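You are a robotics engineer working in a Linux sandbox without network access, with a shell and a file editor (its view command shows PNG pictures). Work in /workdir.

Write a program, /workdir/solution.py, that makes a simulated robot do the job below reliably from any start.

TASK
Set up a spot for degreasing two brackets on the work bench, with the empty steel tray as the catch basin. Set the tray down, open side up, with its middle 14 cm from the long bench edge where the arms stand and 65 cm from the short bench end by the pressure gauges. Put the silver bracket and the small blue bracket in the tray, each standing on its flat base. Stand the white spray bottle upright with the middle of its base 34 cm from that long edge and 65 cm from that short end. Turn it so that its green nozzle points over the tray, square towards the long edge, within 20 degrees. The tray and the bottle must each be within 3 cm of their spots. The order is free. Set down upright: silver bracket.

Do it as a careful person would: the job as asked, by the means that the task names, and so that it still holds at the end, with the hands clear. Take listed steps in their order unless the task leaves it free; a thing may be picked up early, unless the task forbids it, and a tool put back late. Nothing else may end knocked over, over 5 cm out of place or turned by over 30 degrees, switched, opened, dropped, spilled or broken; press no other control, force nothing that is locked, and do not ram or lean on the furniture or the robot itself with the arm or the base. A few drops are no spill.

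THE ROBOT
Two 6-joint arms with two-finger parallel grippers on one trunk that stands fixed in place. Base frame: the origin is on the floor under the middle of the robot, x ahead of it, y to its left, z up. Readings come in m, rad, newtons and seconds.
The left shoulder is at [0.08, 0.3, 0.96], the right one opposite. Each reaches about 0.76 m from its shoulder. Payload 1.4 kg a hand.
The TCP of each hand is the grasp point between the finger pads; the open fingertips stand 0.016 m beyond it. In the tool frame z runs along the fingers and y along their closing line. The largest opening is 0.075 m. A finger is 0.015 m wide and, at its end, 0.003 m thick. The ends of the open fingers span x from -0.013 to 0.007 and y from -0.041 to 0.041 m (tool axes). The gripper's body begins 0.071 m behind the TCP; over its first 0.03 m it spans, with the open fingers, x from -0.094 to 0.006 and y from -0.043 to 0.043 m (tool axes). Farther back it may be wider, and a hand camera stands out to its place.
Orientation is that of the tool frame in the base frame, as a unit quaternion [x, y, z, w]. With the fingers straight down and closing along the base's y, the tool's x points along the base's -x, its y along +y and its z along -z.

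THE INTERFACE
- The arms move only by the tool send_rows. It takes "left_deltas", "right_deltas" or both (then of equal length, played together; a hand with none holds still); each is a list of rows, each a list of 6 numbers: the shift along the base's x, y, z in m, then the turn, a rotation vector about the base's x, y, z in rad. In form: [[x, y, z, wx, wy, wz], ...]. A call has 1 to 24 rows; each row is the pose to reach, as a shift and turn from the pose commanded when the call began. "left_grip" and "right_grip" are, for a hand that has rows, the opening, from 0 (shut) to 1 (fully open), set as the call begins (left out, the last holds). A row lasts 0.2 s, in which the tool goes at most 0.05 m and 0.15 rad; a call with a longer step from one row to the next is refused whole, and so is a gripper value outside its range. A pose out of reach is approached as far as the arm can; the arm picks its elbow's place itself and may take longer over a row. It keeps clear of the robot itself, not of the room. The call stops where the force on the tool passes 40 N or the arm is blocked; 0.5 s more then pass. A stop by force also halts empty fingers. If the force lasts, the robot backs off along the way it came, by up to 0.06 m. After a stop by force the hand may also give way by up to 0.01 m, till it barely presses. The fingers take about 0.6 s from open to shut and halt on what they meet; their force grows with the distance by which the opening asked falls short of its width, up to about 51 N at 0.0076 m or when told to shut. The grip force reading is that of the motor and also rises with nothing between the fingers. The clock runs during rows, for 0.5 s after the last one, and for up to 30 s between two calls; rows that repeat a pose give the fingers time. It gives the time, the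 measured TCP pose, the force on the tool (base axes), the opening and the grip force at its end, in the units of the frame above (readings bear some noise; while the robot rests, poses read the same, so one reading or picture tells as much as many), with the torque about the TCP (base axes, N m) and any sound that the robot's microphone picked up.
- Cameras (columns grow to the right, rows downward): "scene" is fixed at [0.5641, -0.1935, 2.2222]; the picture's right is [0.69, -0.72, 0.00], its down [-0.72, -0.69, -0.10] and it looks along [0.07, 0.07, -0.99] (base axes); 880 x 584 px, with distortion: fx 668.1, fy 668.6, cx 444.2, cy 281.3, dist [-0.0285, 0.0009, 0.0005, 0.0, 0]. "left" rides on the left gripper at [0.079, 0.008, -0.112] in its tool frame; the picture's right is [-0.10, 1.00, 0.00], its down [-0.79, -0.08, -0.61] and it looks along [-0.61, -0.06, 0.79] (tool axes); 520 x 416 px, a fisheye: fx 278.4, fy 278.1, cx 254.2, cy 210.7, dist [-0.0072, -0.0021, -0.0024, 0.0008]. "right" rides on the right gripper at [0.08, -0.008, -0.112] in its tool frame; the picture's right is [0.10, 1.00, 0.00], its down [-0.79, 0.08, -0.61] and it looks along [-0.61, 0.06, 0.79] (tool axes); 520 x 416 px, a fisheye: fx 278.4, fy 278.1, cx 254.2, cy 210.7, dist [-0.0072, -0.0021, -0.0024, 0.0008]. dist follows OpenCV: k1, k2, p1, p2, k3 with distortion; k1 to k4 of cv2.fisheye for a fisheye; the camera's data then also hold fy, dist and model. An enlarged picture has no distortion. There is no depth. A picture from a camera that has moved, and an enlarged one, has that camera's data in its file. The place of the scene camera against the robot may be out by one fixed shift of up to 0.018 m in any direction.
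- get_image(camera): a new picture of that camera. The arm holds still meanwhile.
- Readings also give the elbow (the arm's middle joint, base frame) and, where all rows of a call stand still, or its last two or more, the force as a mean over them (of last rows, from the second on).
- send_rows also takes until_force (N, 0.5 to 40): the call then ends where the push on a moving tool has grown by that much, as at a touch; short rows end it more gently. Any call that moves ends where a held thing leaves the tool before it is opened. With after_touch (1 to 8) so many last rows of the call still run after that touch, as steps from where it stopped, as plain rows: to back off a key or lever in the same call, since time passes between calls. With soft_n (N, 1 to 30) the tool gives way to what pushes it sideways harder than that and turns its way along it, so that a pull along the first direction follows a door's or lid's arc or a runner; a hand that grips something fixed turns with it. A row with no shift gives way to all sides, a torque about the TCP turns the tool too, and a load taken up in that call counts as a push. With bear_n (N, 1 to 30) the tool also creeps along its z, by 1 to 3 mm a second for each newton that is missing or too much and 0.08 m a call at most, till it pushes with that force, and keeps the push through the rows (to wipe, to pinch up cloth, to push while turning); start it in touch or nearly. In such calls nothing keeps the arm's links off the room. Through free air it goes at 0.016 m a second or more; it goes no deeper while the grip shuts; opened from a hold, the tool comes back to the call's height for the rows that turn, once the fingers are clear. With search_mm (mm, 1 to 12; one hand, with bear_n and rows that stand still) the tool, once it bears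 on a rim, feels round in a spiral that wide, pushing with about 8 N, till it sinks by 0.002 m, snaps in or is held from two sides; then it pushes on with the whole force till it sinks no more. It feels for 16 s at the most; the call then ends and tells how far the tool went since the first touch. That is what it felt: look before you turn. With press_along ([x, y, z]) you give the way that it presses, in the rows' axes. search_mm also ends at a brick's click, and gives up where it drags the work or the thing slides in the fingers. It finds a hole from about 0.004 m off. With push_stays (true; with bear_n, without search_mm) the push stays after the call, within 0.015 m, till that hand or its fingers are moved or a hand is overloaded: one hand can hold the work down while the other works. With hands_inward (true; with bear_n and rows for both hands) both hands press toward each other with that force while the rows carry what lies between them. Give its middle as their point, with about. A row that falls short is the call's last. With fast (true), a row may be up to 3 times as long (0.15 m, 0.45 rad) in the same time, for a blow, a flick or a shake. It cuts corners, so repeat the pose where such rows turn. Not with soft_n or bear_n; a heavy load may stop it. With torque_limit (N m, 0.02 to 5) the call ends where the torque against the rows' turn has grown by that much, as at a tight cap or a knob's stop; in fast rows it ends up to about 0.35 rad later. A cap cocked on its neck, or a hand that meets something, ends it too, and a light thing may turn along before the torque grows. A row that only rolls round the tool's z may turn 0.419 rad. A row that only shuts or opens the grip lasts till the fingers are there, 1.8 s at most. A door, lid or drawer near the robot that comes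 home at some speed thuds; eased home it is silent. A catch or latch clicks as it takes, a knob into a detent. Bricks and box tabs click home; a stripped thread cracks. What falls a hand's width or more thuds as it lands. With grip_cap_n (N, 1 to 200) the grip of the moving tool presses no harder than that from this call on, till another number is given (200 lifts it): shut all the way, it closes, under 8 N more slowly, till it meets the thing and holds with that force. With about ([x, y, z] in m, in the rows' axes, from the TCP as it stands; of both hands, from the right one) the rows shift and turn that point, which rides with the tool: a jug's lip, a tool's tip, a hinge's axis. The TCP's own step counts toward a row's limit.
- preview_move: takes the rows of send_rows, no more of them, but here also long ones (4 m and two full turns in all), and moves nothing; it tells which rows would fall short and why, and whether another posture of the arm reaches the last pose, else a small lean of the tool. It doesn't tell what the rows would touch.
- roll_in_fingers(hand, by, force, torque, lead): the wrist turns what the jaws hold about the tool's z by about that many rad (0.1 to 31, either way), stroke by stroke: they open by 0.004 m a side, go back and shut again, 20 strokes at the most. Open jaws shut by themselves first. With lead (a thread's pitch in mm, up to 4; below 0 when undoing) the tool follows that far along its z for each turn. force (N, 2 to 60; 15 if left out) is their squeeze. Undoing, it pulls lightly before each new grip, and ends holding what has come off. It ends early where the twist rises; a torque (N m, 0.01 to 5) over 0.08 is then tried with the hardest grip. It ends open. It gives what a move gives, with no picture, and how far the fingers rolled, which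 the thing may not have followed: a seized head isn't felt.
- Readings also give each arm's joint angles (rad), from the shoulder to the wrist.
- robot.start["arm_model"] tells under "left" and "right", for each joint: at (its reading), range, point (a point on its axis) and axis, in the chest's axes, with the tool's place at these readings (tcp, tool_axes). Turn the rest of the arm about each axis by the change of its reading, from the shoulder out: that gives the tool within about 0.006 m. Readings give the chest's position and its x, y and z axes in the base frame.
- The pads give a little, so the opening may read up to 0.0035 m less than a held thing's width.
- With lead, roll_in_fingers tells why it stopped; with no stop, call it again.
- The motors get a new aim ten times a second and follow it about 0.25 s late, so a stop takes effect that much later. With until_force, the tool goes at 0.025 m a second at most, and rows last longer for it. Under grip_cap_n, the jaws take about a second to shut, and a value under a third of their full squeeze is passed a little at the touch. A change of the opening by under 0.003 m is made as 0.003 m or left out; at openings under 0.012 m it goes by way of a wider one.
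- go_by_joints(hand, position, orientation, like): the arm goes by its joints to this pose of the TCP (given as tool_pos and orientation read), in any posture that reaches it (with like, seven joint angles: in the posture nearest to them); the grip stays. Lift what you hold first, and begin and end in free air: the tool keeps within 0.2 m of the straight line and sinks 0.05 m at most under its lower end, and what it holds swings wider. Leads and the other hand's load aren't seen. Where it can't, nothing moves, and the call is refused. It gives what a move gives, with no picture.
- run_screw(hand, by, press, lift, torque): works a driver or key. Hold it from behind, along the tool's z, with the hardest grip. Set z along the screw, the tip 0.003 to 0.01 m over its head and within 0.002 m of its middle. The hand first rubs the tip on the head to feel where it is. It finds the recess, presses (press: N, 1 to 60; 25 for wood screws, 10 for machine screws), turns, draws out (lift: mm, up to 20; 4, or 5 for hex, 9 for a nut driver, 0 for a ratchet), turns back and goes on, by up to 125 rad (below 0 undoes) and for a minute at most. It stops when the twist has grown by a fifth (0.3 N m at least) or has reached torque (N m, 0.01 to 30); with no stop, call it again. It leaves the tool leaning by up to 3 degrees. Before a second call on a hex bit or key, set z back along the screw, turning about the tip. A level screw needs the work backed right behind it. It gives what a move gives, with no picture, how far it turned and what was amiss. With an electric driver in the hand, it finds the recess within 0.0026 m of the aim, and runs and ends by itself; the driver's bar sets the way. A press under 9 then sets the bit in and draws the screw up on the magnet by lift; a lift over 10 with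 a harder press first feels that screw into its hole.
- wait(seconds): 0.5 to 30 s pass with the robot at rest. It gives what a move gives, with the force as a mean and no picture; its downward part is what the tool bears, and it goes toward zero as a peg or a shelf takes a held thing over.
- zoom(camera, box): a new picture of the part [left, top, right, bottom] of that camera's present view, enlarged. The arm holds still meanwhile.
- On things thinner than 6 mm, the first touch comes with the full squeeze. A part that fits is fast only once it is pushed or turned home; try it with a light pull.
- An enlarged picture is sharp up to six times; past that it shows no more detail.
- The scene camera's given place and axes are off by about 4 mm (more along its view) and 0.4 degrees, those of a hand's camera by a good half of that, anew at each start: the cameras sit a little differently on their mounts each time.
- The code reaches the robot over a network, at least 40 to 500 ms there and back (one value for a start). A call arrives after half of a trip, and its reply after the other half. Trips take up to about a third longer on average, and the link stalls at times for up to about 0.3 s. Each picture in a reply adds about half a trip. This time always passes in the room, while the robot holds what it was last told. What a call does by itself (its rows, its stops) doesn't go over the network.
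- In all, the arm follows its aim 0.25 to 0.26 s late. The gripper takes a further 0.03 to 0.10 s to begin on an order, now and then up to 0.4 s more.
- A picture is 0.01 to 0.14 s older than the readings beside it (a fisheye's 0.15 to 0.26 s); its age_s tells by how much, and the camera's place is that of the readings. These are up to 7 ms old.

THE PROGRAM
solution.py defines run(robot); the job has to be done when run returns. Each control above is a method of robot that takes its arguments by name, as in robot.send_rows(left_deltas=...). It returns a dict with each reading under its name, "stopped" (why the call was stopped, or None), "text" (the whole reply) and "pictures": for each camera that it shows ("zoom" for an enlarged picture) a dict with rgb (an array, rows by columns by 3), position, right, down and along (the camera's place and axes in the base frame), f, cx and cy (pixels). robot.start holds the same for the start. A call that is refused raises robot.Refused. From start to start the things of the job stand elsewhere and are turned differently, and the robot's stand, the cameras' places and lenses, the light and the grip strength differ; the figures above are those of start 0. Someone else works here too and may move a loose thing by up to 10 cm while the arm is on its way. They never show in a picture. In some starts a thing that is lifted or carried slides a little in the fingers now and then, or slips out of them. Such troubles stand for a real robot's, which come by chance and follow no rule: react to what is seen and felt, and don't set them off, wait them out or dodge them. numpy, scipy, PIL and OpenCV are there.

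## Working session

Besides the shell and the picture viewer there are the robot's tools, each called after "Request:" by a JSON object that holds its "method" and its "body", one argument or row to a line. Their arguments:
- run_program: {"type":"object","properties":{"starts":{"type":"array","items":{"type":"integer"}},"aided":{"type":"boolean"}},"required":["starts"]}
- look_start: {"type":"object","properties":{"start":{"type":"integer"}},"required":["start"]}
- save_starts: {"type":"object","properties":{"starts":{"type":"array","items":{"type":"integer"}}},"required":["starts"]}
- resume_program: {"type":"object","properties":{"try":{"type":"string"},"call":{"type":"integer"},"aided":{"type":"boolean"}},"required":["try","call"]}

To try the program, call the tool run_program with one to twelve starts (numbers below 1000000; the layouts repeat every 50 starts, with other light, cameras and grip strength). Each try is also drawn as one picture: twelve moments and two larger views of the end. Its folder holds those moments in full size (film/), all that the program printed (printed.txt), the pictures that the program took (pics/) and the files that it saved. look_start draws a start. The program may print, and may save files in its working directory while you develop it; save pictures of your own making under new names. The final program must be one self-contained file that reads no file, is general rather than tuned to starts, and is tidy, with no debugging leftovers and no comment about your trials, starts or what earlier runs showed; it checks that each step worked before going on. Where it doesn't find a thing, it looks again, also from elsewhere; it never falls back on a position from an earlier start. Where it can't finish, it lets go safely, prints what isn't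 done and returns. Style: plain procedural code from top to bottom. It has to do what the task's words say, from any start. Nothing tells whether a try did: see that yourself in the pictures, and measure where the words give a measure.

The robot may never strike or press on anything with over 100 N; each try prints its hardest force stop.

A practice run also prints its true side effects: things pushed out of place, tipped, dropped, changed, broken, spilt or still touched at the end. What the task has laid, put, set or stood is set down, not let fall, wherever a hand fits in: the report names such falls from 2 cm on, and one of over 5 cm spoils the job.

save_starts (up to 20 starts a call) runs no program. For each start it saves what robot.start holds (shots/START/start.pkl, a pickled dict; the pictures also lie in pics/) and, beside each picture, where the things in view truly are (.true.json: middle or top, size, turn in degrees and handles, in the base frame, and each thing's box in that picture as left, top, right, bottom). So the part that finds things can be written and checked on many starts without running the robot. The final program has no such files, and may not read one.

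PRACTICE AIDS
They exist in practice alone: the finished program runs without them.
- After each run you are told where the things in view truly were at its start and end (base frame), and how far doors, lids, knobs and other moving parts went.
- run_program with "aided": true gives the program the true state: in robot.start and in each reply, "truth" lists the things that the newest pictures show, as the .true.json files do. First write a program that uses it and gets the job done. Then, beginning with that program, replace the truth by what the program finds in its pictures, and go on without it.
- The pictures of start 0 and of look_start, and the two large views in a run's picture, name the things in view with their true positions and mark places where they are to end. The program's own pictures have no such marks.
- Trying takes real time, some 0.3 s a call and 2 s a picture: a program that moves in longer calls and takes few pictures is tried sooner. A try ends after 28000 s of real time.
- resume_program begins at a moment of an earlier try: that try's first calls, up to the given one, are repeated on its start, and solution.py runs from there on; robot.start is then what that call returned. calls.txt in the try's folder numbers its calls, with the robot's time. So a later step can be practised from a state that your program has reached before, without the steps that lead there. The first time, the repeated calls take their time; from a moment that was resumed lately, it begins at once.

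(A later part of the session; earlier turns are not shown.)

```bash
cd /workdir/dev; sed -n 230,430p src/40_plan.py; cat src/50_move.py
```

```text
        if cost < best_cost:
            best, best_cost = places[steps, level], cost
    return best, best_cost


def plan_transfer(world, name, targets, is_final, failures):
    """The best hand, grasp and target for one pick and set-down, or None.

    targets are places with costs. Grasps that hold a thing tilted only serve to bring it nearer.
    """
    places, place_costs = (column[np.isfinite(targets[1])] for column in targets)
    if not len(places):
        return None
    grasps, start = grasps_of(world, name), world["places"][name]
    any_grasp = is_lying(places[0]) if is_lying(start) else not is_final
    options = []
    for hand in HANDS:
        costs = np.where(grasps["upright"] | any_grasp, pick_costs(world, name, hand, grasps, failures), np.inf)
        for index in np.argsort(costs)[:24]:
            if np.isfinite(costs[index]):
                total = (costs[index] + place_costs + reach_cost(name, hand, places @ grasps["holds"][index])
                         + 0.15 * abs(wrap(yaw_of(places) - yaw_of(start))))
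                options.append((total.min(), hand, index, total))
    best, best_cost, carries = None, np.inf, 0
    for least, hand, index, total in sorted(options, key=lambda option: option[0]):
        if least >= best_cost - 0.3 or (best and carries >= 6) or carries >= 16:
            break
        tool, hold = grasps["tools"][index], grasps["holds"][index]
        few = np.argsort(total)[:150]
        few = few[np.isfinite(total[few])]
        total = total[few] + set_down_cost(world, name, hand, hold, places[few])
        if total.min() >= best_cost - 0.3:
            continue
        target = few[total.argmin()]
        carries += 1
        path, cost = plan_carry(world, name, hand, hold, start @ tool @ np.linalg.inv(hold), places[target])
        if total.min() + cost < best_cost:
            best_cost = total.min() + cost
            best = {"name": name, "hand": hand, "grasp": tool, "hold": hold, "opening": grasps["openings"][index],
                    "target": places[target], "final": is_final, "dragged": False, "cost": best_cost, "path": path}
    return best


def tipping_costs(world, name, places):
    """How hard it is to tip up a bracket that is laid down at each of these places, without turning it round."""
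    by_rim = LYING_GRASPS["tools"][LYING_GRASPS["upright"]]
    yaws = np.unique(yaw_of(places).round(2), return_inverse=True)[1]
    costs = []
    for hand in HANDS:
        picks, ends = (places[:, None] @ tilt @ by_rim for tilt in (ON_SIDE, HALF_UP))
        ending = reach_cost(name, hand, ends)
        cost = reach_cost(name, hand, picks) + np.array([ending[yaws == yaw].min(0) for yaw in range(yaws.max() + 1)])[yaws]
        reached = np.isfinite(cost)
        cost[reached] += crowding(arm_gap(world, hand, picks[reached], 0.056, (name,)))
        costs.append(cost.min(1))
    return np.min(costs, 0)


def plan_righting(world, name, failures):
    """A transfer that tips a fallen bracket back on its base or, failing that, lays it down more handily."""
    start, places = world["places"][name], bench_places(world, name)
    costs = 5 + 3 * apart(places, start) + abs(wrap(yaw_of(places) - yaw_of(start)))
    return (plan_transfer(world, name, (places @ HALF_UP, costs), False, failures)
            or plan_transfer(world, name, (places @ ON_SIDE, 0.3 * costs + tipping_costs(world, name, places)), False, failures))


def plan_towards_goal(world, name, failures):
    """A transfer that finishes a thing or, where that is hard, makes it easier."""
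    if is_lying(world["places"][name]):
        return plan_righting(world, name, failures)
    final = final_places(world, name)
    plan = plan_transfer(world, name, final, True, failures)
    if plan is None or plan["cost"] > 8:
        plan = cheapest([plan, plan_transfer(world, name, resting_places(world, name, final), False, failures)])
    return plan


def plan_dragging(world, name, failures):
    """A plan that draws the tray nearer with the fingers hooked behind its wall, or None."""
    start, moving, plans = world["places"][name], riders(world, name), []
    for hand in HANDS:
        costs = pick_costs(world, name, hand, HOOKS, failures)
        for index, veer in grid(np.argsort(costs)[:12], (-1, 0, 1)):
            tool, opening = HOOKS["tools"][index], HOOKS["openings"][index]
            heading = yaw_of(start @ tool) + 0.3 * veer
            path = pose(np.linspace(0, 0.07, 5)[:, None] * (np.cos(heading), np.sin(heading), 0)) @ start
            gaps = np.minimum(gap_to_things(world, apply(path, thing_balls(name)), 0.0, moving).min(-1),
                              arm_gap(world, hand, path @ tool, opening, moving))
            cost = costs[index] + 0.5 * abs(veer) + 300 * np.maximum(0.01 - gaps[1:], 0).mean()
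            if np.isfinite(cost) and (np.linalg.inv(world["bench"]) @ path[-1])[0, 3] > TRAY_SPOT[0]:
                plans.append({"name": name, "hand": hand, "grasp": tool, "hold": tool, "opening": opening,
                              "target": path[-1], "final": False, "dragged": True, "cost": cost, "path": path})
    return cheapest(plans)


def cheapest(plans):
    return min(filter(None, plans), key=lambda plan: plan["cost"], default=None)


def without(world, names):
    return dict(world, places={name: place for name, place in world["places"].items() if name not in names})


def tolerant(world):
    """The world for a last resort, in which a hand may brush the small things on the bench."""
    (height, distances), tall = world["clutter"]
    return dict(world, clutter=[(height, distances + 0.012), tall])


def swept_room(world, plan):
    """Centres and radii of balls that fill the room which a plan needs."""
    ends = np.array([world["places"][plan["name"]] @ plan["grasp"], plan["target"] @ plan["hold"]])
    tools = np.vstack([*approach_lines(plan["name"], ends), plan["path"] @ plan["hold"]])
    centres, radii = arm_balls(plan["hand"], tools, plan["opening"])
    own = apply(plan["path"], thing_balls(plan["name"])).reshape(-1, 3) - (0, 0, LIFTS[0])
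    return np.vstack([centres.reshape(-1, 3), own]), np.r_[np.tile(radii, len(tools)), np.zeros(len(own))]


def plan_clearing(world, plan, others, failures):
    """A plan that moves one of the other things out of the way of a plan, or at least into easier reach; or None."""
    centres, radii = swept_room(world, plan)
    for name in others:
        alone = dict(world, places={name: world["places"][name]}, clutter=[])
        if gap_to_things(alone, centres, radii, ()).min() > 0.004:
            continue
        low = centres[:, 2] - radii < BENCH_TOP + SHAPES[name]["height"] + 0.015
        settled = dict(world, places={**world["places"], TRAY: spot_pose(world, TRAY)})
        places, costs = resting_places(world, name, final_places(settled, name))
        room = cKDTree(centres[low, :2]).query(places[:, :2, 3])[0] - SHAPES[name]["radius"]
        clearing = plan_transfer(world, name, (places, costs + np.minimum(crowding(room - 0.02), 5)), False, failures)
        if clearing:
            return clearing
    return None


def plan_or_clear(world, name, planner, failures):
    """A planner's plan for a thing or, where other things make that hard, one that moves them aside; or None."""
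    plan = planner(world, name, failures)
    cost = np.inf if plan is None or plan["path"][:, 2, 3].max() > BENCH_TOP + 0.045 else plan["cost"]
    if cost <= 9:
        return plan
    others = [other for other in (*BRACKETS, TRAY) if other in world["places"] and other not in riders(world, name)
              and world["moves"][other] < 3 and (plan is None or other in BRACKETS)]
    free = planner(without(world, others), name, failures)
    if free is None or (plan and free["cost"] > plan["cost"] - 1):
        return plan
    clearing = plan_clearing(world, free, others, failures)
    return clearing if clearing and clearing["cost"] < cost else plan


def plan_next(world, undone, failures):
    """The next move, or None. Bottle and tray come first."""
    ready = [name for name in undone if name in world["places"] and (name not in BRACKETS or TRAY not in undone)]
    if ready and ready[0] in BRACKETS:
        return cheapest([plan_towards_goal(world, name, failures) for name in ready])
    for name in ready:
        plan = plan_or_clear(world, name, plan_towards_goal, failures)
        if plan is None and name == TRAY:
            plan = plan_or_clear(world, name, plan_dragging, failures)
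        if plan:
            return plan
    return None


def plan_transit(world, hand, start, goal, opening):
    """Tool poses that take the empty hand to a pose by its joints, clear of everything; or None."""
    ends = solve_arm(hand, np.array([start, goal]))[0]
    end_gaps = arm_gap(world, hand, np.array([start, goal]), opening)
    share = np.linspace(0, 1, 17)[:, None]
    random = np.random.default_rng(0)
    best, best_cost = None, np.inf
    for spread, count in ((0, 1), (0.3, 60), (0.6, 120), (0.9, 200)):
        via = ends[0] + random.uniform(0.5 - spread / 2, 0.5 + spread / 2, (count, 6)) * (ends[1] - ends[0])
        via += spread * random.normal(size=(count, 6)) * (0.4, 0.7, 0.7, 0.7, 0.4, 0.3) - spread * np.array([0, 0.5, 0, 0, 0, 0])
        via = np.clip(via, np.maximum(JOINT_LOW + 0.1, (-9, -1.1, 0.3, -9, -1.2, -9)), np.minimum(JOINT_HIGH - 0.1, (9, 9, 9, 9, 1.2, 9)))[:, None]
        joints = np.concatenate([ends[0] + share * (via - ends[0]), via + share[1:] * (ends[1] - via)], 1)
        tools = arm_frames(hand, joints)[2]
        travel = np.cumsum(np.linalg.norm(np.diff(tools[..., :3, 3], axis=1, prepend=tools[:, :1, :3, 3]), axis=-1), 1)
        wanted = np.minimum.reduce([np.full(travel.shape, 0.04), end_gaps[0] - 0.004 + 0.2 * travel,
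                                    end_gaps[1] - 0.004 + 0.2 * (travel[:, -1:] - travel)])
        lacking = np.maximum(wanted - arm_gap(world, hand, tools, opening), 0).max(1)
        costs = np.where(lacking < 0.02, 100 * lacking + travel[:, -1] + 0.1 * abs(np.diff(joints, axis=1)).sum((1, 2)), np.inf)
        if costs.min() < best_cost:
            best, best_cost = tools[costs.argmin()], costs.min()
            if lacking[costs.argmin()] < 0.003:
                break
    return best


def plan_lookouts(world, view, points):
    """Free poses of a hand, high over the bench's edge, in the order of how well its camera shows some points."""
    hand = view["camera"]
    joints = np.random.default_rng(0).uniform((-1.1, -0.6, 0.5, -1.3, -1.1, -1.9), (1.1, 0.9, 2.3, 1.3, 1.1, 1.9), (30000, 6))
    tools = arm_frames(hand, joints)[2]
    inward = tools[..., 3] @ np.linalg.inv(world["bench"])[0]
    tools = tools[(tools[:, 2, 3] > BENCH_TOP + 0.15) & (tools[:, 0, 3] > 0.25) & (inward < 0.12) & (tools[:, 1, 3] * arm_base(hand)[1] > 0)]
    shown = at(view["open"], project(view, apply(tool_pose(world, hand) @ np.linalg.inv(tools), points)))
    rays = apply(tools, CAMERA[None]) - points
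    detail = rays[..., 2] / np.linalg.norm(rays, axis=-1) ** 2
    best = tools[np.argsort(-(shown * detail).mean(1))[:100]]
    return best[arm_gap(world, hand, best, FULL_OPENING) > 0.04]
# ---------------------------------------------------------------- moving

PARK = {hand: pose(arm_base(hand), (0, 0, heading)) @ pose((0.22, 0, 0.14)) @ leaning(0, np.radians(45))
        for hand, heading in zip(HANDS, (0.55, -0.55))}
BRISK, CAREFUL, SLOW = (0.04, 0.11, 14), (0.02, 0.08, 4), (0.012, 0.05, 3)  # shift and turn per row, rows per call

# Per joint: its stiffness, and the most that its command may run ahead of it.
STIFFNESS = np.array([80, 80, 80, 10, 10, 10])
MOST_LEAD = np.array([0.04, 0.05, 0.05, 0.1, 0.08, 0.08])


def read_pose(world, hand):
    reading = world["reading"]
    return pose(reading[hand + "_tool_pos"], Rotation.from_quat(reading[hand + "_orientation"]).as_rotvec())


def read_joints(world, hand):
    return solve_arm(hand, read_pose(world, hand))[0]


def tool_pose(world, hand):
    """Where the tool truly is, as far as the errors of the joints' readings are known."""
    return arm_frames(hand, read_joints(world, hand) - world["misread"][hand])[2]


def grip_width(world, hand):
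    return world["reading"][hand + "_gripper_width"]


def send(world, hand, rows, opening, aim):
    """Play rows that lead one hand's joints to an aim. Returns why the call was stopped, or None."""
    arguments = {hand + "_deltas": np.asarray(rows, float).tolist()}
    if opening is not None:
        arguments[hand + "_grip"] = float(np.clip(opening / FULL_OPENING, 0, 1))
    try:
        world["reading"] = world["robot"].send_rows(**arguments)
    except world["robot"].Refused as refusal:
        return f"the move was refused ({refusal})"
    stopped = world["reading"]["stopped"]
    world["aim"][hand] = read_joints(world, hand) if stopped else aim
    return stopped


def resample(poses, pace, gentle_ends):
    """Poses along a path, one for each row."""
    poses = np.array(poses)
    turns = Rotation.from_matrix(poses[:, :3, :3])
    lengths = np.maximum(np.linalg.norm(np.diff(poses[:, :3, 3], axis=0), axis=1) / pace[0],
                         (turns[1:] * turns[:-1].inv()).magnitude() / pace[1])
    marks = np.r_[0, np.cumsum(lengths + 1e-6)]
    speeds = np.ones(int(marks[-1]) + 1)
    if gentle_ends:
        speeds = np.r_[0.6, speeds[1:], 0.4]
    times = np.minimum(marks[-1] * np.cumsum(speeds) / speeds.sum(), marks[-1])
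    return pose(vector(*(np.interp(times, marks, poses[:, axis, 3]) for axis in range(3))), Slerp(marks, turns)(times).as_rotvec())


def follow(world, hand, path, pace, opening=None, lift=None):
    """Take the tool through a list of poses. Returns why it was stopped, or None.

    The joints are soft, so their commands run ahead: by what they were last seen to lag or,
    where lift is given, by what pulls upward with that force.
    """
    poses = resample([tool_pose(world, hand), *path], pace, False)
    for leg in np.array_split(poses, -(-len(poses) // pace[2])):
        aims = solve_arm(hand, leg)[0] + world["misread"][hand]
        if lift is None:
            aims += np.clip(world["aim"][hand] - read_joints(world, hand), -MOST_LEAD, MOST_LEAD)
        else:
            aims += [lift * jacobian(hand, joints)[2] / STIFFNESS for joints in aims]
        aims = np.clip(aims, JOINT_LOW, JOINT_HIGH)
        commands = arm_frames(hand, np.vstack([world["aim"][hand], aims]))[2]
        rows = [twist(commands[0], command) for command in resample(commands, pace, True)]
        if len(rows) > 24:
            return "the arm has fallen behind"
        stopped = send(world, hand, rows, opening, aims[-1])
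        if stopped:
            return stopped
    return None


def settle(world, hand, goal, tries):
    """Go straight to a pose, and go on till the tool is there. Returns why it was stopped, or None."""
    for _ in range(tries):
        error = twist(tool_pose(world, hand), goal)
        if abs(error[2]) < 0.002 and np.linalg.norm(error[:3]) < 0.003 and np.linalg.norm(error[3:]) < 0.025:
            break
        stopped = follow(world, hand, [goal], SLOW)
        if stopped:
            return stopped
    return None


def set_opening(world, hand, opening):
    return send(world, hand, np.zeros((4, 6)), opening, world["aim"][hand])


def go_to(world, hand, goal, opening):
    """Take the empty hand to a pose through free air. Returns what went wrong, or None."""
    path = plan_transit(world, hand, tool_pose(world, hand), goal, opening)
    if path is None:
        return "there is no free way for the arm"
    return follow(world, hand, path[1:], BRISK, opening)


def park(world, hand):
    """Take a hand off the bench and out of the scene camera's sight."""
    for _ in range(4):
        tool = tool_pose(world, hand)
        if np.linalg.norm(tool[:3, 3] - PARK[hand][:3, 3]) < 0.03 or not go_to(world, hand, PARK[hand], grip_width(world, hand)):
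            return
        follow(world, hand, [pose((-0.015, 0, 0.05)) @ tool_pose(world, hand)], CAREFUL)


def raise_and_park(world, hand):
    """The first move, made before anything is known: up above the bench top, then back."""
    world["aim"][hand] = read_joints(world, hand)
    tool = tool_pose(world, hand)
    lifted = pose((0, 0, max(BENCH_TOP + 0.11 - tool[2, 3], 0))) @ tool
    ends = solve_arm(hand, np.array([lifted, PARK[hand]]))[0]
    follow(world, hand, arm_frames(hand, np.linspace(ends[0], ends[1], 12))[2], BRISK)
```

```bash
cd /workdir/dev; cat src/60_look.py src/70_job.py
```

```text
# ---------------------------------------------------------------- looking

SURE = 0.66  # a fit from above that is this good ends the search
LEAST_FROM_ABOVE = {BOTTLE: 0.5, TRAY: 0.5, SILVER: 0.6, BLUE: 0.6}
LEAST_FROM_HAND = 0.47

# Spreads of what is misread: the scene camera's shift in x and y, then the left and the right arm's joints.
FIRST_DOUBT = np.diag(np.r_[0.012, 0.012, np.tile((0.018, 0.032, 0.028, 0.028, 0.032, 0.035), 2)] ** 2)
SIGHTING_NOISE = np.array([0.005, 0.005, 0.004, 0.022, 0.022, 0.035])


def cover_arms(world, view):
    for hand in HANDS:
        centres, radii = arm_balls(hand, tool_pose(world, hand), grip_width(world, hand))
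        sizes = radii * view["f"] / np.linalg.norm(centres - view["position"], axis=1)
        for (u, v), size in zip(project(view, centres), sizes):
            cv2.circle(view["open"], (int(u), int(v)), int(1.2 * size) + 3, 0, -1)


def look(world, camera, box=None):
    """A new view from a camera, or an enlarged part of it, with the robot itself covered."""
    if box is None:
        picture = world["robot"].get_image(camera=camera)["pictures"][camera]
    else:
        picture = world["robot"].zoom(camera=camera, box=box)["pictures"]["zoom"]
    if camera == "scene":
        view = analyse(corrected(picture, world["correction"]))
        cover_arms(world, view)
    else:
        tool = tool_pose(world, camera)
        view = analyse(corrected(picture, tool @ np.linalg.inv(read_pose(world, camera))))
        cover(view, [apply(tool, part) for part in gripper_outline(grip_width(world, camera))], 3)
    view["camera"] = camera
    return view


def zoom_in(world, view, name, guess):
    """The part of a view round the guessed place of a thing, enlarged, with the other things covered."""
    reach = SHAPES[name]["radius"] + 0.05
    corners = project(view, guess[:3, 3] + block((-reach, reach), (0,), (0, SHAPES[name]["height"])))
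    middle = (corners.min(0) + corners.max(0)) / 2
    size = np.array(view["open"].shape[::-1])
    half = min(max(np.linalg.norm(corners - middle, axis=1).max(), 40), size[1] / 2)
    middle = np.clip(middle, half, size - half)
    close = look(world, view["camera"], np.r_[middle - half, middle + half].round().astype(int).tolist())
    for other, place in world["places"].items():
        if other not in (name, TRAY):
            cover_thing(close, other, place)
    return close


def check_from_above(world, name):
    """Where the scene camera shows a thing, at the height and near the place that it is known to have; or None."""
    known = world["places"][name]
    shape = LYING_SHAPES[name] if is_lying(known) else SHAPES[name]
    place, quality = search_near(shape, zoom_in(world, world["scene"], name, known), known, known[:3, 3], on_bench(0.25))
    return place if quality > LEAST_FROM_ABOVE[name] else None


def still_there(world, name):
    place = check_from_above(world, name)
    return place is not None and apart(place, world["places"][name]) < 0.008


def resting(world, name, place, lying):
    """A thing's place made level, upright or lying, on the bench or on the tray's floor."""
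    level = standing(place[0, 3], place[1, 3], yaw_of(place)) @ (ON_SIDE if lying else np.eye(4))
    if name in BRACKETS and in_tray(dict(world, places={**world["places"], name: level}), name, -0.01):
        level[2, 3] += TRAY_FLOOR
    return level


def find(world, view, name):
    """Check the likely places of a thing in enlarged parts of a view. Returns its place or None.

    A bracket that was seen before may since have fallen over, or into the tray, where its colour doesn't stand out.
    """
    last = world["last_seen"].get(name)
    guesses = ([] if last is None else [last]) + search_bench(name, view, world["bench"])[:4]
    may_have_fallen = last is not None and name in BRACKETS
    if may_have_fallen and TRAY in world["places"]:
        guesses += list(world["places"][TRAY] @ pose(block((-0.055, 0, 0.055), (-0.022, 0.022), (0,))))
    best, best_quality = None, LEAST_FROM_ABOVE[name]
    for index, guess in enumerate(guesses):
        if any(apart(guess, other) < 0.015 for other in guesses[:index]) or not at(view["open"], project(view, guess[:3, 3])) + (index == 0):
            continue
        close = zoom_in(world, view, name, guess)
        for lying in (False, True)[:1 + may_have_fallen]:
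            start = resting(world, name, guess, lying)
            place, quality = search_near((LYING_SHAPES if lying else SHAPES)[name], close, start, start[:3, 3],
                                         on_bench(3.0 if name in BRACKETS else 0.25))
            if quality > best_quality:
                best, best_quality = resting(world, name, place, lying), quality
            if quality > SURE:
                return best
    return best


def survey(world):
    """Find the things and everything else on the bench in the scene camera's pictures."""
    view = world["scene"] = look(world, "scene")
    world["last_seen"], world["places"] = {**world["last_seen"], **world["places"]}, {}
    for name in (BOTTLE, TRAY, BLUE, SILVER):
        place = find(world, view, name)
        if place is not None:
            world["places"][name] = place
            if name != TRAY:
                cover_thing(view, name, place)
    map_bench(world)


def map_bench(world):
    for name, place in world["places"].items():
        cover(world["scene"], [apply(place, part) for part in SHAPES[name]["parts"]], 4)
    world["clutter"] = map_clutter(world["scene"], world["bench"])


def view_of(world, hand, points):
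    """Take a hand to where its camera shows some points of the bench well. Returns that view or None."""
    for tool in plan_lookouts(world, look(world, hand), apply(world["bench"], points))[:5]:
        if not go_to(world, hand, tool, FULL_OPENING):
            set_opening(world, hand, FULL_OPENING)
            return look(world, hand)
    return None


def look_around(world):
    """Look with the hand cameras for what the scene camera doesn't show."""
    for hand, first in (("left", 0.85), ("right", 0.45), ("left", 0.55), ("right", 0.7)):
        missing = [name for name in SHAPES if name not in world["places"]]
        if not missing:
            break
        view = view_of(world, hand, grid(np.linspace(0.02, 0.45, 5), first + np.linspace(0, 0.4, 5), (0,)))
        for name in missing if view else ():
            place = find(world, view, name)
            if place is not None:
                world["places"][name] = place
        park(world, hand)
    map_bench(world)


def locate_bench(world):
    """Find the bench from above and, where neither end shows there, with a hand camera. Returns whether that worked."""
    found = find_bench(look(world, "scene")) or find_bench(look(world, "scene"))
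    if not found:
        return False
    world["bench"], world["correction"], end_seen = found
    if end_seen:
        return True
    survey(world)
    for farthest in (0.45, 0.3, 0.6):
        view = view_of(world, "right", grid(np.linspace(-0.03, 1.0, 8), np.linspace(-0.12, farthest, 6), (0,)))
        offset = view and end_offset(view, world["scene"], world["bench"])
        park(world, "right")
        if offset is not None:
            world["bench"] = world["bench"] @ pose((0, offset, 0))
            return True
    return False


def misread_slope(world, hand):
    """How each thing that may be misread displaces what a hand camera sees."""
    slope = np.zeros((6, 14))
    slope[:2, :2] = np.eye(2)
    first = 2 + 6 * HANDS.index(hand)
    slope[:, first:first + 6] = jacobian(hand, read_joints(world, hand))
    return slope


def sighting_spread(world, hand):
    """The covariance between where a hand camera sees a thing and where the scene camera does."""
    slope = misread_slope(world, hand)
    return slope @ world["doubt"] @ slope.T + np.diag(SIGHTING_NOISE ** 2)


def calibrate(world, hand, name, seen):
    """Learn from a sighting how the joints and the scene camera are misread (a Kalman step).

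    Returns the sighting as it reads after that.
    """
    tool, slope = tool_pose(world, hand), misread_slope(world, hand)
    surprise = twist(tool, seen @ np.linalg.inv(world["places"][name]) @ tool)
    gain = world["doubt"] @ slope.T @ np.linalg.inv(sighting_spread(world, hand))
    world["doubt"] = world["doubt"] - gain @ slope @ world["doubt"]
    shift, left, right = np.split(gain @ surprise, (2, 8))
    world["misread"] = {"left": world["misread"]["left"] + left, "right": world["misread"]["right"] + right}
    move = pose((*shift, 0))
    world["correction"], world["bench"] = move @ world["correction"], move @ world["bench"]
    world["scene"] = corrected(world["scene"], move)
    world["places"] = {other: move @ place for other, place in world["places"].items()}
    return tool_pose(world, hand) @ np.linalg.inv(tool) @ seen


def sight(world, hand, name, guess, slack, held=None):
    """Look for a thing near a guess with a hand camera. Returns its place or None."""
    view = look(world, hand)
    if held:
        cover_thing(view, held, world["places"][held])
    shape = LYING_SHAPES[name] if is_lying(guess) else HAND_SHAPES[name]
    pivot = guess if slack[3] > 0.1 else tool_pose(world, hand)
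    place, quality = search_near(shape, view, guess, pivot[:3, 3], slack)
    return place if quality > LEAST_FROM_HAND else None


# ---------------------------------------------------------------- picking up and setting down

HELD_WIDTHS = {BOTTLE: (0.022, 0.037), TRAY: (0.0008, 0.012), SILVER: (0.022, 0.042), BLUE: (0.022, 0.042)}
SLIDING = np.array([0.004, 0.004, 0.01, 0.11, 0.11, 0.22])  # how far a bracket may shift and turn in the fingers
LEANING = np.array([0.007, 0.007, 0.006, 0.2, 0.2, 0.25])  # and how far where it rests on something else
BOTTLE_LIFT = 4.0  # newtons; the full bottle's whole weight would bend the arm too far, so it skims the bench


def goal_anchor(world, name):
    return world["places"][TRAY] if name in BRACKETS and TRAY in world["places"] else spot_pose(world, name)


def target_of(world, plan):
    return goal_anchor(world, plan["name"]) @ plan["offset"]


def may_lean(world, name):
    """Whether a bracket is so close to the tray's walls or to another thing that it may rest on it."""
    edges = apply(world["places"][name], SHAPES[name]["points"])
    return name in BRACKETS and gap_to_things(dict(world, clutter=[]), edges, 0.0, (name,)).min() < 0.003


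def holds(world, hand, name):
    return HELD_WIDTHS[name][0] < grip_width(world, hand) < HELD_WIDTHS[name][1]


def home_in(world, plan):
    """Guide the open fingers to their grasp with the hand camera. Returns what went wrong, or None."""
    name, hand, grasp = plan["name"], plan["hand"], plan["grasp"]
    stand_offs, askew = STAND_OFFS[name], may_lean(world, name)
    trouble = go_to(world, hand, backed_off(world["places"][name] @ grasp, stand_offs[0]), plan["opening"])
    if trouble:
        return trouble
    seen, slack = world["places"][name], 1.2 * np.sqrt(np.diag(sighting_spread(world, hand)))
    for stage, stand_off in enumerate(stand_offs):
        seen = sight(world, hand, name, seen, np.maximum(slack, askew * LEANING))
        if seen is None or (stage == 0 and apart(seen, world["places"][name]) > 0.015 and not plan["repeated"] and not still_there(world, name)):
            return "the hand camera doesn't show it where it was"
        seen, slack = seen if askew else calibrate(world, hand, name, seen), SIGHTING_NOISE
        if np.isinf(solve_arm(hand, seen @ grasp)[1]):
            return "it is out of reach"
        trouble = settle(world, hand, backed_off(seen @ grasp, stand_off - 0.005), 1)
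        if not trouble and stand_off != stand_offs[-1]:
            trouble = follow(world, hand, [backed_off(seen @ grasp, stand_offs[stage + 1])], CAREFUL)
        if trouble:
            return trouble
    trouble = settle(world, hand, seen @ grasp, 3)
    if not trouble and np.linalg.norm(twist(tool_pose(world, hand), seen @ grasp)[:3]) > 0.01:
        return "the hand doesn't get there"
    return trouble


def drag(world, plan):
    """Press the fingers down behind the tray's wall and draw it along. Returns what went wrong, or None."""
    hand, shifts = plan["hand"], (plan["path"] - plan["path"][0])[:, :3, 3]
    stopped = follow(world, hand, pose(shifts - (0, 0, 0.015)) @ tool_pose(world, hand), SLOW, lift=-3.0)
    follow(world, hand, [pose((0, 0, 0.015)) @ tool_pose(world, hand)], SLOW, lift=0.0)
    if still_there(world, TRAY):
        return stopped or "it didn't come along"
    world["places"][TRAY] = resting(world, TRAY, held_place(world, plan), False)
    return stopped


def grip(world, plan):
    """Shut the fingers on the thing. Returns what went wrong, or None."""
    plan["shut"] = True
    set_opening(world, plan["hand"], 0)
    return None if holds(world, plan["hand"], plan["name"]) else "the fingers missed it"


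def held_place(world, plan):
    """Where the held thing is, going by the hand."""
    world["places"][plan["name"]] = tool_pose(world, plan["hand"]) @ np.linalg.inv(plan["hold"])
    return world["places"][plan["name"]]


def allow_for(world, plan, place):
    """Correct the hold for a held thing that is seen in a place."""
    plan["hold"] = np.linalg.inv(place) @ tool_pose(world, plan["hand"])


def watch_hold(world, plan):
    """See whether a bracket has slid in the fingers."""
    held = held_place(world, plan)
    seen = sight(world, plan["hand"], plan["name"], held, SLIDING)
    if seen is not None and np.linalg.norm((seen - held)[:3, 3]) > 0.004:
        allow_for(world, plan, pose((seen - held)[:3, 3]) @ held)


def take_aim(world, plan):
    """Measure how the held thing stands to its target. Returns what is wrong, or None."""
    name, hand, held = plan["name"], plan["hand"], held_place(world, plan)
    if name not in BRACKETS:
        seen = check_from_above(world, name)
        if seen is not None:
            allow_for(world, plan, seen)
        return None
    tray = sight(world, hand, TRAY, world["places"][TRAY], 1.5 * SIGHTING_NOISE, name)
    if (tray is None or apart(tray, world["places"][TRAY]) > 0.012) and not plan["repeated"] and not still_there(world, TRAY):
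        return "the tray isn't where it was"
    if tray is not None:
        allow_for(world, plan, pose((target_of(world, plan) - tray @ plan["offset"])[:3, 3] * (1, 1, 0)) @ held)
    return None


def skim(world, hand, path, pace):
    """Follow a short path with the bottle. Where the robot takes the lag from its weight for a block, lift less."""
    stopped = follow(world, hand, path, pace, lift=world["lift"])
    while stopped and "blocked" in stopped and world["lift"] > 0.6 * BOTTLE_LIFT:
        world["lift"] -= 0.7
        stopped = follow(world, hand, path[-1:], pace, lift=world["lift"])
    return stopped


def convey(world, plan, places):
    """Take the held thing through some places. Returns why it was stopped, or None."""
    for leg in np.array_split(places, len(places) // 4 + 1):
        if plan["name"] in BRACKETS:
            watch_hold(world, plan)
        stopped = (skim if plan["name"] == BOTTLE else follow)(world, plan["hand"], leg @ plan["hold"], CAREFUL)
        if stopped:
            return stopped
    return None


def carry(world, plan):
    """Carry the held thing to its target and set it down; in trouble, take it back. Returns what went wrong, or None."""
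    name, hand = plan["name"], plan["hand"]
    start, path = held_place(world, plan), plan["path"].copy()
    path[:, :2, 3] += np.linspace((start - path[0])[:2, 3], (target_of(world, plan) - path[-1])[:2, 3], len(path))
    lifted = path[0] @ plan["hold"]
    trouble = skim(world, hand, [lifted], SLOW) if name == BOTTLE else settle(world, hand, lifted, 4)
    trouble = trouble or convey(world, plan, path[1:])
    if not trouble and plan["final"]:
        trouble = take_aim(world, plan)
    if trouble and holds(world, hand, name):
        convey(world, plan, path[apart(path, held_place(world, plan)).argmin()::-1])
    if holds(world, hand, name):
        set_down(world, name, hand, (start if trouble else target_of(world, plan)) @ plan["hold"])
    held = held_place(world, plan)
    world["places"][name] = resting(world, name, held, is_lying(held))
    return trouble


def set_down(world, name, hand, goal):
    """Bring the held thing down at a pose of the tool until the bench or the tray bears it."""
    if name == BOTTLE:
        skim(world, hand, [goal], SLOW)
        short = np.clip(twist(tool_pose(world, hand), goal)[:3], -0.012, 0.012) * (1, 1, 0)
        skim(world, hand, [pose(short) @ goal], SLOW)
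    elif not settle(world, hand, pose((0, 0, 0.01)) @ goal, 3):
        stalls = 0
        for _ in range(10):
            height = tool_pose(world, hand)[2, 3]
            if stalls >= (2 if height < goal[2, 3] + 0.007 else 4) or follow(world, hand, [pose((0, 0, height - 0.005 - goal[2, 3])) @ goal], SLOW):
                break
            stalls = stalls + 1 if height - tool_pose(world, hand)[2, 3] < 0.002 else 0
    follow(world, hand, [tool_pose(world, hand)], SLOW, lift=0.0)


def let_go(world, plan):
    """Open the fingers, back off the way the hand came and park."""
    name, hand = plan["name"], plan["hand"]
    opening = min(max(RELEASE_OPENINGS[name], grip_width(world, hand) + 0.018), FULL_OPENING)
    for _ in range(3):
        if plan["shut"] and grip_width(world, hand) < opening - 0.004:
            set_opening(world, hand, opening)
    tool = tool_pose(world, hand)
    if apart(tool, world["places"][name]) < SHAPES[name]["radius"] + 0.05:
        lifted = pose((0, 0, 0 if name == BOTTLE else 0.022)) @ tool
        follow(world, hand, [lifted, backed_off(lifted, STAND_OFFS[name][0] - 0.03 * (name != BOTTLE))], CAREFUL)
    park(world, hand)


# ---------------------------------------------------------------- the job

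MOST_CYCLES = 20


def is_done(world, name):
    """Whether a thing is where it belongs. Until it has been moved often, a margin is asked for."""
    if name not in world["places"]:
        return False
    place, fussy = world["places"][name], world["moves"][name] < 4 and len(riders(world, name)) == 1
    if name in BRACKETS:
        return in_tray(world, name) and not is_lying(place) and not (fussy and may_lean(world, name))
    spot = spot_pose(world, name)
    limit = 0.026 if not fussy else 0.024 if name == BOTTLE else 0.016
    return apart(place, spot) < limit and (name == TRAY or abs(wrap(yaw_of(place) - yaw_of(spot))) < np.radians(14))


def run(robot):
    world = {"robot": robot, "reading": robot.start, "aim": {}, "misread": dict.fromkeys(HANDS, np.zeros(6)),
             "doubt": FIRST_DOUBT, "correction": np.eye(4), "places": {}, "last_seen": {}, "lift": BOTTLE_LIFT,
             "moves": dict.fromkeys(SHAPES, 0)}
    for hand in HANDS:
        raise_and_park(world, hand)
    if not locate_bench(world):
        print("Nothing is done: the bench wasn't found.")
        return
    failures, last_failed, looked_again = [], None, False
    for cycle in range(MOST_CYCLES + 1):
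        survey(world)
        look_around(world)
        undone = [name for name in SHAPES if not is_done(world, name)]
        if not undone or cycle == MOST_CYCLES:
            break
        plan = plan_next(world, undone, failures) or plan_next(tolerant(world), undone, failures)
        if plan is None:
            if looked_again:
                break
            looked_again = True
            continue
        name = plan["name"]
        plan.update(offset=np.linalg.inv(goal_anchor(world, name)) @ plan["target"], repeated=name == last_failed, shut=False)
        trouble = home_in(world, plan) or (drag(world, plan) if plan["dragged"] else grip(world, plan) or carry(world, plan))
        let_go(world, plan)
        last_failed, looked_again = name if trouble else None, False
        if trouble:
            print(f"The {name} wasn't set down as planned: {trouble}.")
            failures.append(plan)
            world["doubt"] = world["doubt"] + 0.15 * FIRST_DOUBT
        else:
            world["moves"][name] += 1
    print("Not done: " + ", ".join(undone) + "." if undone else "The job is done.")
```

```bash
cd /workdir/dev; cat hooks.py; cat lg.sh; cat build.py; ls /workdir/runs | tail -12; cat /workdir/runs/024_start58/calls.txt | sed -n 95,110p; python build.py dev; wc -l /workdir/solution.py
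```

```text
# ======================= DEV HOOKS =======================
import pickle as _pk, time as _tm, traceback as _tb, builtins as _bi
np.set_printoptions(precision=3, suppress=True, linewidth=200)
_TN = {BOTTLE: 'spray bottle', TRAY: 'steel parts tray', SILVER: 'plain bracket', BLUE: 'small blue bracket'}
_L = {'calls': [], 'fits': [], 'n': 0, 'truth': {}, 'surveys': [], 'text': [], 'brief': []}
def _log(*a): _L['text'].append(' '.join(map(str, a)))
def print(*a): _log(*a); _L['brief'].append(f"#{_L['n']} " + ' '.join(map(str, a)))
def _true(n):
    t = _L['truth'].get(_TN[n])
    if t is None: return None
    c = t['centre']; a = np.radians(t.get('yaw', 0))
    if n == BOTTLE: return standing(c[0]+.003*np.cos(a), c[1]+.003*np.sin(a), a+np.pi, c[2]-1.035)
    return standing(c[0], c[1], a, c[2]-.9-SHAPES[n]['height']/2)
def _err(n, p):
    t = _true(n)
    if t is None: return ''
    return f"err {((p-t)[:3,3]*1000).round().astype(int)} {np.degrees(wrap(yaw_of(p)-yaw_of(t),SHAPES[n]['period'])):.0f}deg"
class _Proxy:
    def __init__(s, r):
        s._r = r; s.start = r.start; s.Refused = r.Refused
        for t in r.start.get('truth') or []: _L['truth'][t['name']] = t
    def __getattr__(s, k):
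        f = getattr(s._r, k)
        def g(**kw):
            r = f(**kw); _L['n'] += 1
            _L['calls'].append((k, kw, {a: b for a, b in r.items() if a != 'pictures'}))
            if k == 'send_rows':
                h = 'left' if 'left_deltas' in kw else 'right'; d = np.array(kw[h+'_deltas'])
                oor = [r[a][-40:] for a in r if 'reach' in a]; snd = [l for l in r['text'].split('\n') if 'sound' in l or 'hear' in l]
                _log(f"      #{_L['n']} t{r['time_s']} {h[0]} n{len(d)} d{(d[-1,:3]*1000).round()} -> {(np.array(r[h+'_tool_pos'])*1000).round()} F{r[h+'_contact_force']} w{r[h+'_gripper_width']}", r['stopped'] or '', oor or '', snd or '')
                if snd: print('SOUND', snd)
            for t in r.get('truth') or []:
                o = _L['truth'].get(t['name'])
                if o and 'centre' in t and 'tilt' in t and 'spacer' not in t['name'] and (np.linalg.norm(np.subtract(o['centre'], t['centre'])) > .002 or o['tilt'] != t['tilt'] or abs(o['yaw'] - t['yaw']) > 1):
                    _log(f"        TRUE #{_L['n']} {t['name']} {t['centre']} yaw{t['yaw']} tilt{t['tilt']} foot{t['foot_top_z'][0]} moved {(np.subtract(t['centre'], o['centre'])*1000).round()} {t['yaw']-o['yaw']}")
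                _L['truth'][t['name']] = t
            return r
        return g
def _pack(view):
    v = {k: view[k] for k in ('position','right','down','along','f','cx','cy','fy','dist','model') if k in view}
    v['jpg'] = cv2.imencode('.jpg', view['rgb'], [1, 97])[1]; v['openpng'] = cv2.imencode('.png', view['open'])[1]
    return v
_search_near = search_near
def search_near(shape, view, guess, *a, **k):
    t0 = _tm.process_time(); r = _search_near(shape, view, guess, *a, **k); p, q = r[:2]
    name = ([n for n in SHAPES if shape is SHAPES[n] or shape is HAND_SHAPES[n] or shape is LYING_SHAPES.get(n)] + [None])[0]
    kind = 'hand' if view.get('model') == 'fisheye' else 'zoom'
    _L['fits'].append(dict(n=_L['n'], kind=kind, name=name, view=_pack(view), guess=guess, args=a, kw=k, place=p, q=q, true=name and _true(name), truth=dict(_L['truth'])))
    _log(f"    fit{len(_L['fits'])-1} #{_L['n']} {kind} {str(name)[:6]} q{q:.2f} at {p[:3,3]} d{((p-guess)[:3,3]*1000).round().astype(int)} tilt{np.degrees(p[:2,2]).round(1)} {name and _err(name,p)} {_tm.process_time()-t0:.1f}s")
    return r
_plan_next = plan_next
def plan_next(world, undone, *a):
    t0 = _tm.process_time(); p = _plan_next(world, undone, *a)
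    _L['surveys'].append({k: v for k, v in world.items() if k not in ('robot', 'reading', 'scene')} | {'places': dict(world['places']), 'moves': dict(world['moves']), 'undone': undone, 'scene': _pack(world['scene']), 'plan': p, 'n': _L['n']})
    if len(_L['surveys']) == 1 and BLUE in world['places'] and 'work bench front' in _L['truth']:
        fx, fy, _ = _L['truth']['work bench front']['top']; print('spot', (1000*((spot_pose(world, TRAY) - world['places'][BLUE] + _true(BLUE))[:2, 3] - (fx+.01, fy-.17))).round())
    if any(n in world['places'] and may_lean(world, n) for n in BRACKETS): print('LEAN', [n[:4] for n in BRACKETS if n in world['places'] and may_lean(world, n)])
    if p is None: print('PLAN none', undone)
    else:
        G = p['grasp']
        print(f"{p['name'][:6]} {p['hand'][0]} {'FIN' if p['final'] else 'DRAG' if p['dragged'] else 'rel'} c{p['cost']:.0f} p{-np.degrees(np.arctan2(G[2,0],-G[2,2])):.0f} h{(p['path'][:,2,3].max()-.9)*1000:.0f}")
        _log(f"PLAN to {p['target'][:2,3]} {np.degrees(yaw_of(p['target'])):.0f} {_tm.process_time()-t0:.1f}s")
    return p
def _aim(w, p):
    n = p['name']; ref = TRAY if n in BRACKETS else BLUE
    if _true(n) is None or ref not in w['places']: return ''
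    return (((held_place(w, p) - w['places'][ref]) - (_true(n) - _true(ref)))[:3, 3]*1000).round().astype(int)
def _trace(fn):
    f = globals()[fn]
    def g(*a, **k):
        _log('  ', fn, f"#{_L['n']}")
        if fn == 'take_aim': e0 = _aim(*a)
        r = f(*a, **k)
        if fn == 'take_aim': _log('     AIM', a[1]['name'][:4], e0, '->', _aim(*a))
        if fn == 'calibrate': _log('     misread', np.degrees(a[0]['misread'][a[1]]).round(1), 'bench', a[0]['bench'][:2, 3])
        if fn == 'view_of':
            print('LOOKOUT', a[1])
            if r: _L.setdefault('views', []).append(dict(view=_pack(r), scene=_pack(a[0]['scene']), bench=a[0]['bench'], places=dict(a[0]['places']), truth=dict(_L['truth'])))
        if fn == 'let_go' and a[0]['lift'] < 4 and a[1]['name'] == BOTTLE: print('LIFT', round(a[0]['lift'], 1))
        if fn == 'let_go': _log('     placed', _err(a[1]['name'], goal_anchor(a[0], a[1]['name']) @ a[1]['offset']))
        return r
    globals()[fn] = g
for _f in ('home_in', 'drag', 'carry', 'set_down', 'let_go', 'survey', 'calibrate', 'take_aim', 'allow_for', 'view_of'): _trace(_f)
_run = run
def run(robot):
    try: _run(_Proxy(robot))
    except Exception: print(_tb.format_exc())
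    finally:
        if 'work bench front' in _L['truth']:
            fx, fy, _ = _L['truth']['work bench front']['top']; T, B = _true(TRAY), _true(BOTTLE); tl = [_L['truth'][_TN[n]]['tilt'] for n in SHAPES]
            e = [np.hypot(T[0,3]-fx-.01, T[1,3]-fy+.17), np.hypot(B[0,3]-fx-.21, B[1,3]-fy+.17)]; y = np.degrees(wrap(yaw_of(B)-np.pi)); ins = [in_tray({'places': {TRAY: T, n: _true(n)}}, n) for n in BRACKETS]
            print('OK' if max(e) < .03 and abs(y) < 20 and all(ins) and max(tl) < 5 else 'FAIL', f'T{e[0]*1000:.0f} B{e[1]*1000:.0f} {y:.0f}deg', '' if all(ins) else ins, '' if max(tl) < 5 else tl)
        _pk.dump(_L, open('log.pkl', 'wb')); open('log.txt', 'w').write('\n'.join(_L['text'])); _bi.print(' | '.join(_L['brief']))
#!/bin/bash
# lg.sh run.start from to [all]
f=$(printf "/workdir/runs/%03d_start%s/log.txt" ${1%.*} ${1#*.})
awk -v a=$2 -v b=$3 '{ if (match($0,/#[0-9]+/)) n=substr($0,RSTART+1,RLENGTH-1)+0; if (n>=a && n<=b) print }' $f | { [ -n "$4" ] && cat || grep -v "^      #"; } | sed 's/  */ /g; s/\[ /[/g' | cut -c1-170
import glob,sys
s='\n\n\n'.join(open(f).read().strip('\n') for f in sorted(glob.glob('/workdir/dev/src/*.py')))+'\n'
if 'dev' in sys.argv: s+=open('/workdir/dev/hooks.py').read()
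for a in sys.argv[2:]: s+=open(f'/workdir/dev/{a}.py').read()
compile(s,'s','exec'); open('/workdir/solution.py','w').write(s); print(s.count('\n'),'lines')
023_start77
023_start79
023_start82
023_start85
024_start125
024_start130
024_start133
024_start57
024_start58
024_start59
024_start67
024_start78
95 155.5 s get_image
96 159.0 s send_rows
97 162.1 s send_rows
98 163.7 s send_rows
99 164.0 s get_image
100 164.7 s zoom
101 165.6 s zoom
102 166.4 s zoom
103 170.1 s send_rows
104 173.2 s send_rows
105 174.1 s get_image
106 175.2 s zoom
107 176.5 s zoom
108 177.5 s zoom
109 178.5 s zoom
110 179.5 s zoom
1765 lines
1765 /workdir/solution.py
```

Request:
{"method": "resume_program", "body": {
  "try": "024_start58",
  "call": 104,
  "aided": true
}}

```text
start 58: the program ran to its end; ended at 277 s after 64 calls; force stops 0; side effects: none; picture: runs/025_start58/film.png
truly, at the start (base frame, m): steel parts tray middle [0.739, 0.359, 0.911], turned -90.0 degrees; work bench front top [0.46, 0.07, 0.9], turned -90.0 degrees; plain bracket middle [0.481, 0.365, 0.919], turned -18.0 degrees; parts tray top [0.739, 0.359, 0.903], turned -90.0 degrees; small blue bracket middle [0.55, 0.278, 0.919], turned -91.0 degrees; spray bottle middle [0.435, 0.131, 1.035], turned 50.0 degrees; work bench top [0.85, -0.28, 0.9], turned -90.0 degrees; spray bottle trigger middle [0.412, 0.103, 1.125], turned to -0.0 degrees (shut 0.0, open 20.0); sponge middle [0.64, -0.55, 0.916]; hose offcut middle [0.561, 0.63, 0.905], turned -90.0 degrees
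truly, at the end (base frame, m): steel parts tray middle [0.802, 0.335, 0.911], turned -89.0 degrees; work bench front top [0.46, 0.07, 0.9], turned -90.0 degrees; plain bracket middle [0.481, 0.365, 0.919], turned -18.0 degrees; parts tray top [0.802, 0.335, 0.903], turned -89.0 degrees; small blue bracket middle [0.388, 0.204, 0.919], turned -59.0 degrees; spray bottle middle [0.668, -0.099, 1.035], turned 2.0 degrees; work bench top [0.85, -0.28, 0.9], turned -90.0 degrees; hose offcut middle [0.561, 0.63, 0.905], turned -90.0 degrees
truly, parts that move: spray bottle trigger turns from 0 (shut) to 20 (open) degrees: -0 at the start, -0 to -0 on the way, -0 at the end; air vent button slides from 0 (shut) to 3 (open) mm: -0 at the start, -0 to -0 on the way, -0 at the end; air start button slides from 0 (shut) to 3 (open) mm: -0 at the start, -0 to -0 on the way, -0 at the end; lift platen slides from 0 (shut) to 100 (open) mm: 100 at the start, 100 to 100 on the way, 100 at the end; lift lever turns from -25 (shut) to 25 (open) degrees: 25 at the start, 25 to 25 on the way, 25 at the end; pusher slides from 0 (shut) to 112 (open) mm: 0 at the start, 0 to 0 on the way, 0 at the end
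#16 LOOKOUT left | #21 spot [-0.  5.] | #21 steel  l DRAG c3 p57 h0 | #28 The steel tray wasn't set down as planned: it is out of reach. | #41 LOOKOUT left | #47 PLAN none ['steel tray', 'silver bracket', 'blue bracket'] | #47 PLAN none ['steel tray', 'silver bracket', 'blue bracket'] | #59 LOOKOUT left | #64 PLAN none ['steel tray', 'silver bracket', 'blue bracket'] | #64 PLAN none ['steel tray', 'silver bracket', 'blue bracket'] | #64 Not done: steel tray, silver bracket, blue bracket. | #64 FAIL T547 B1 2deg [False, False]
```

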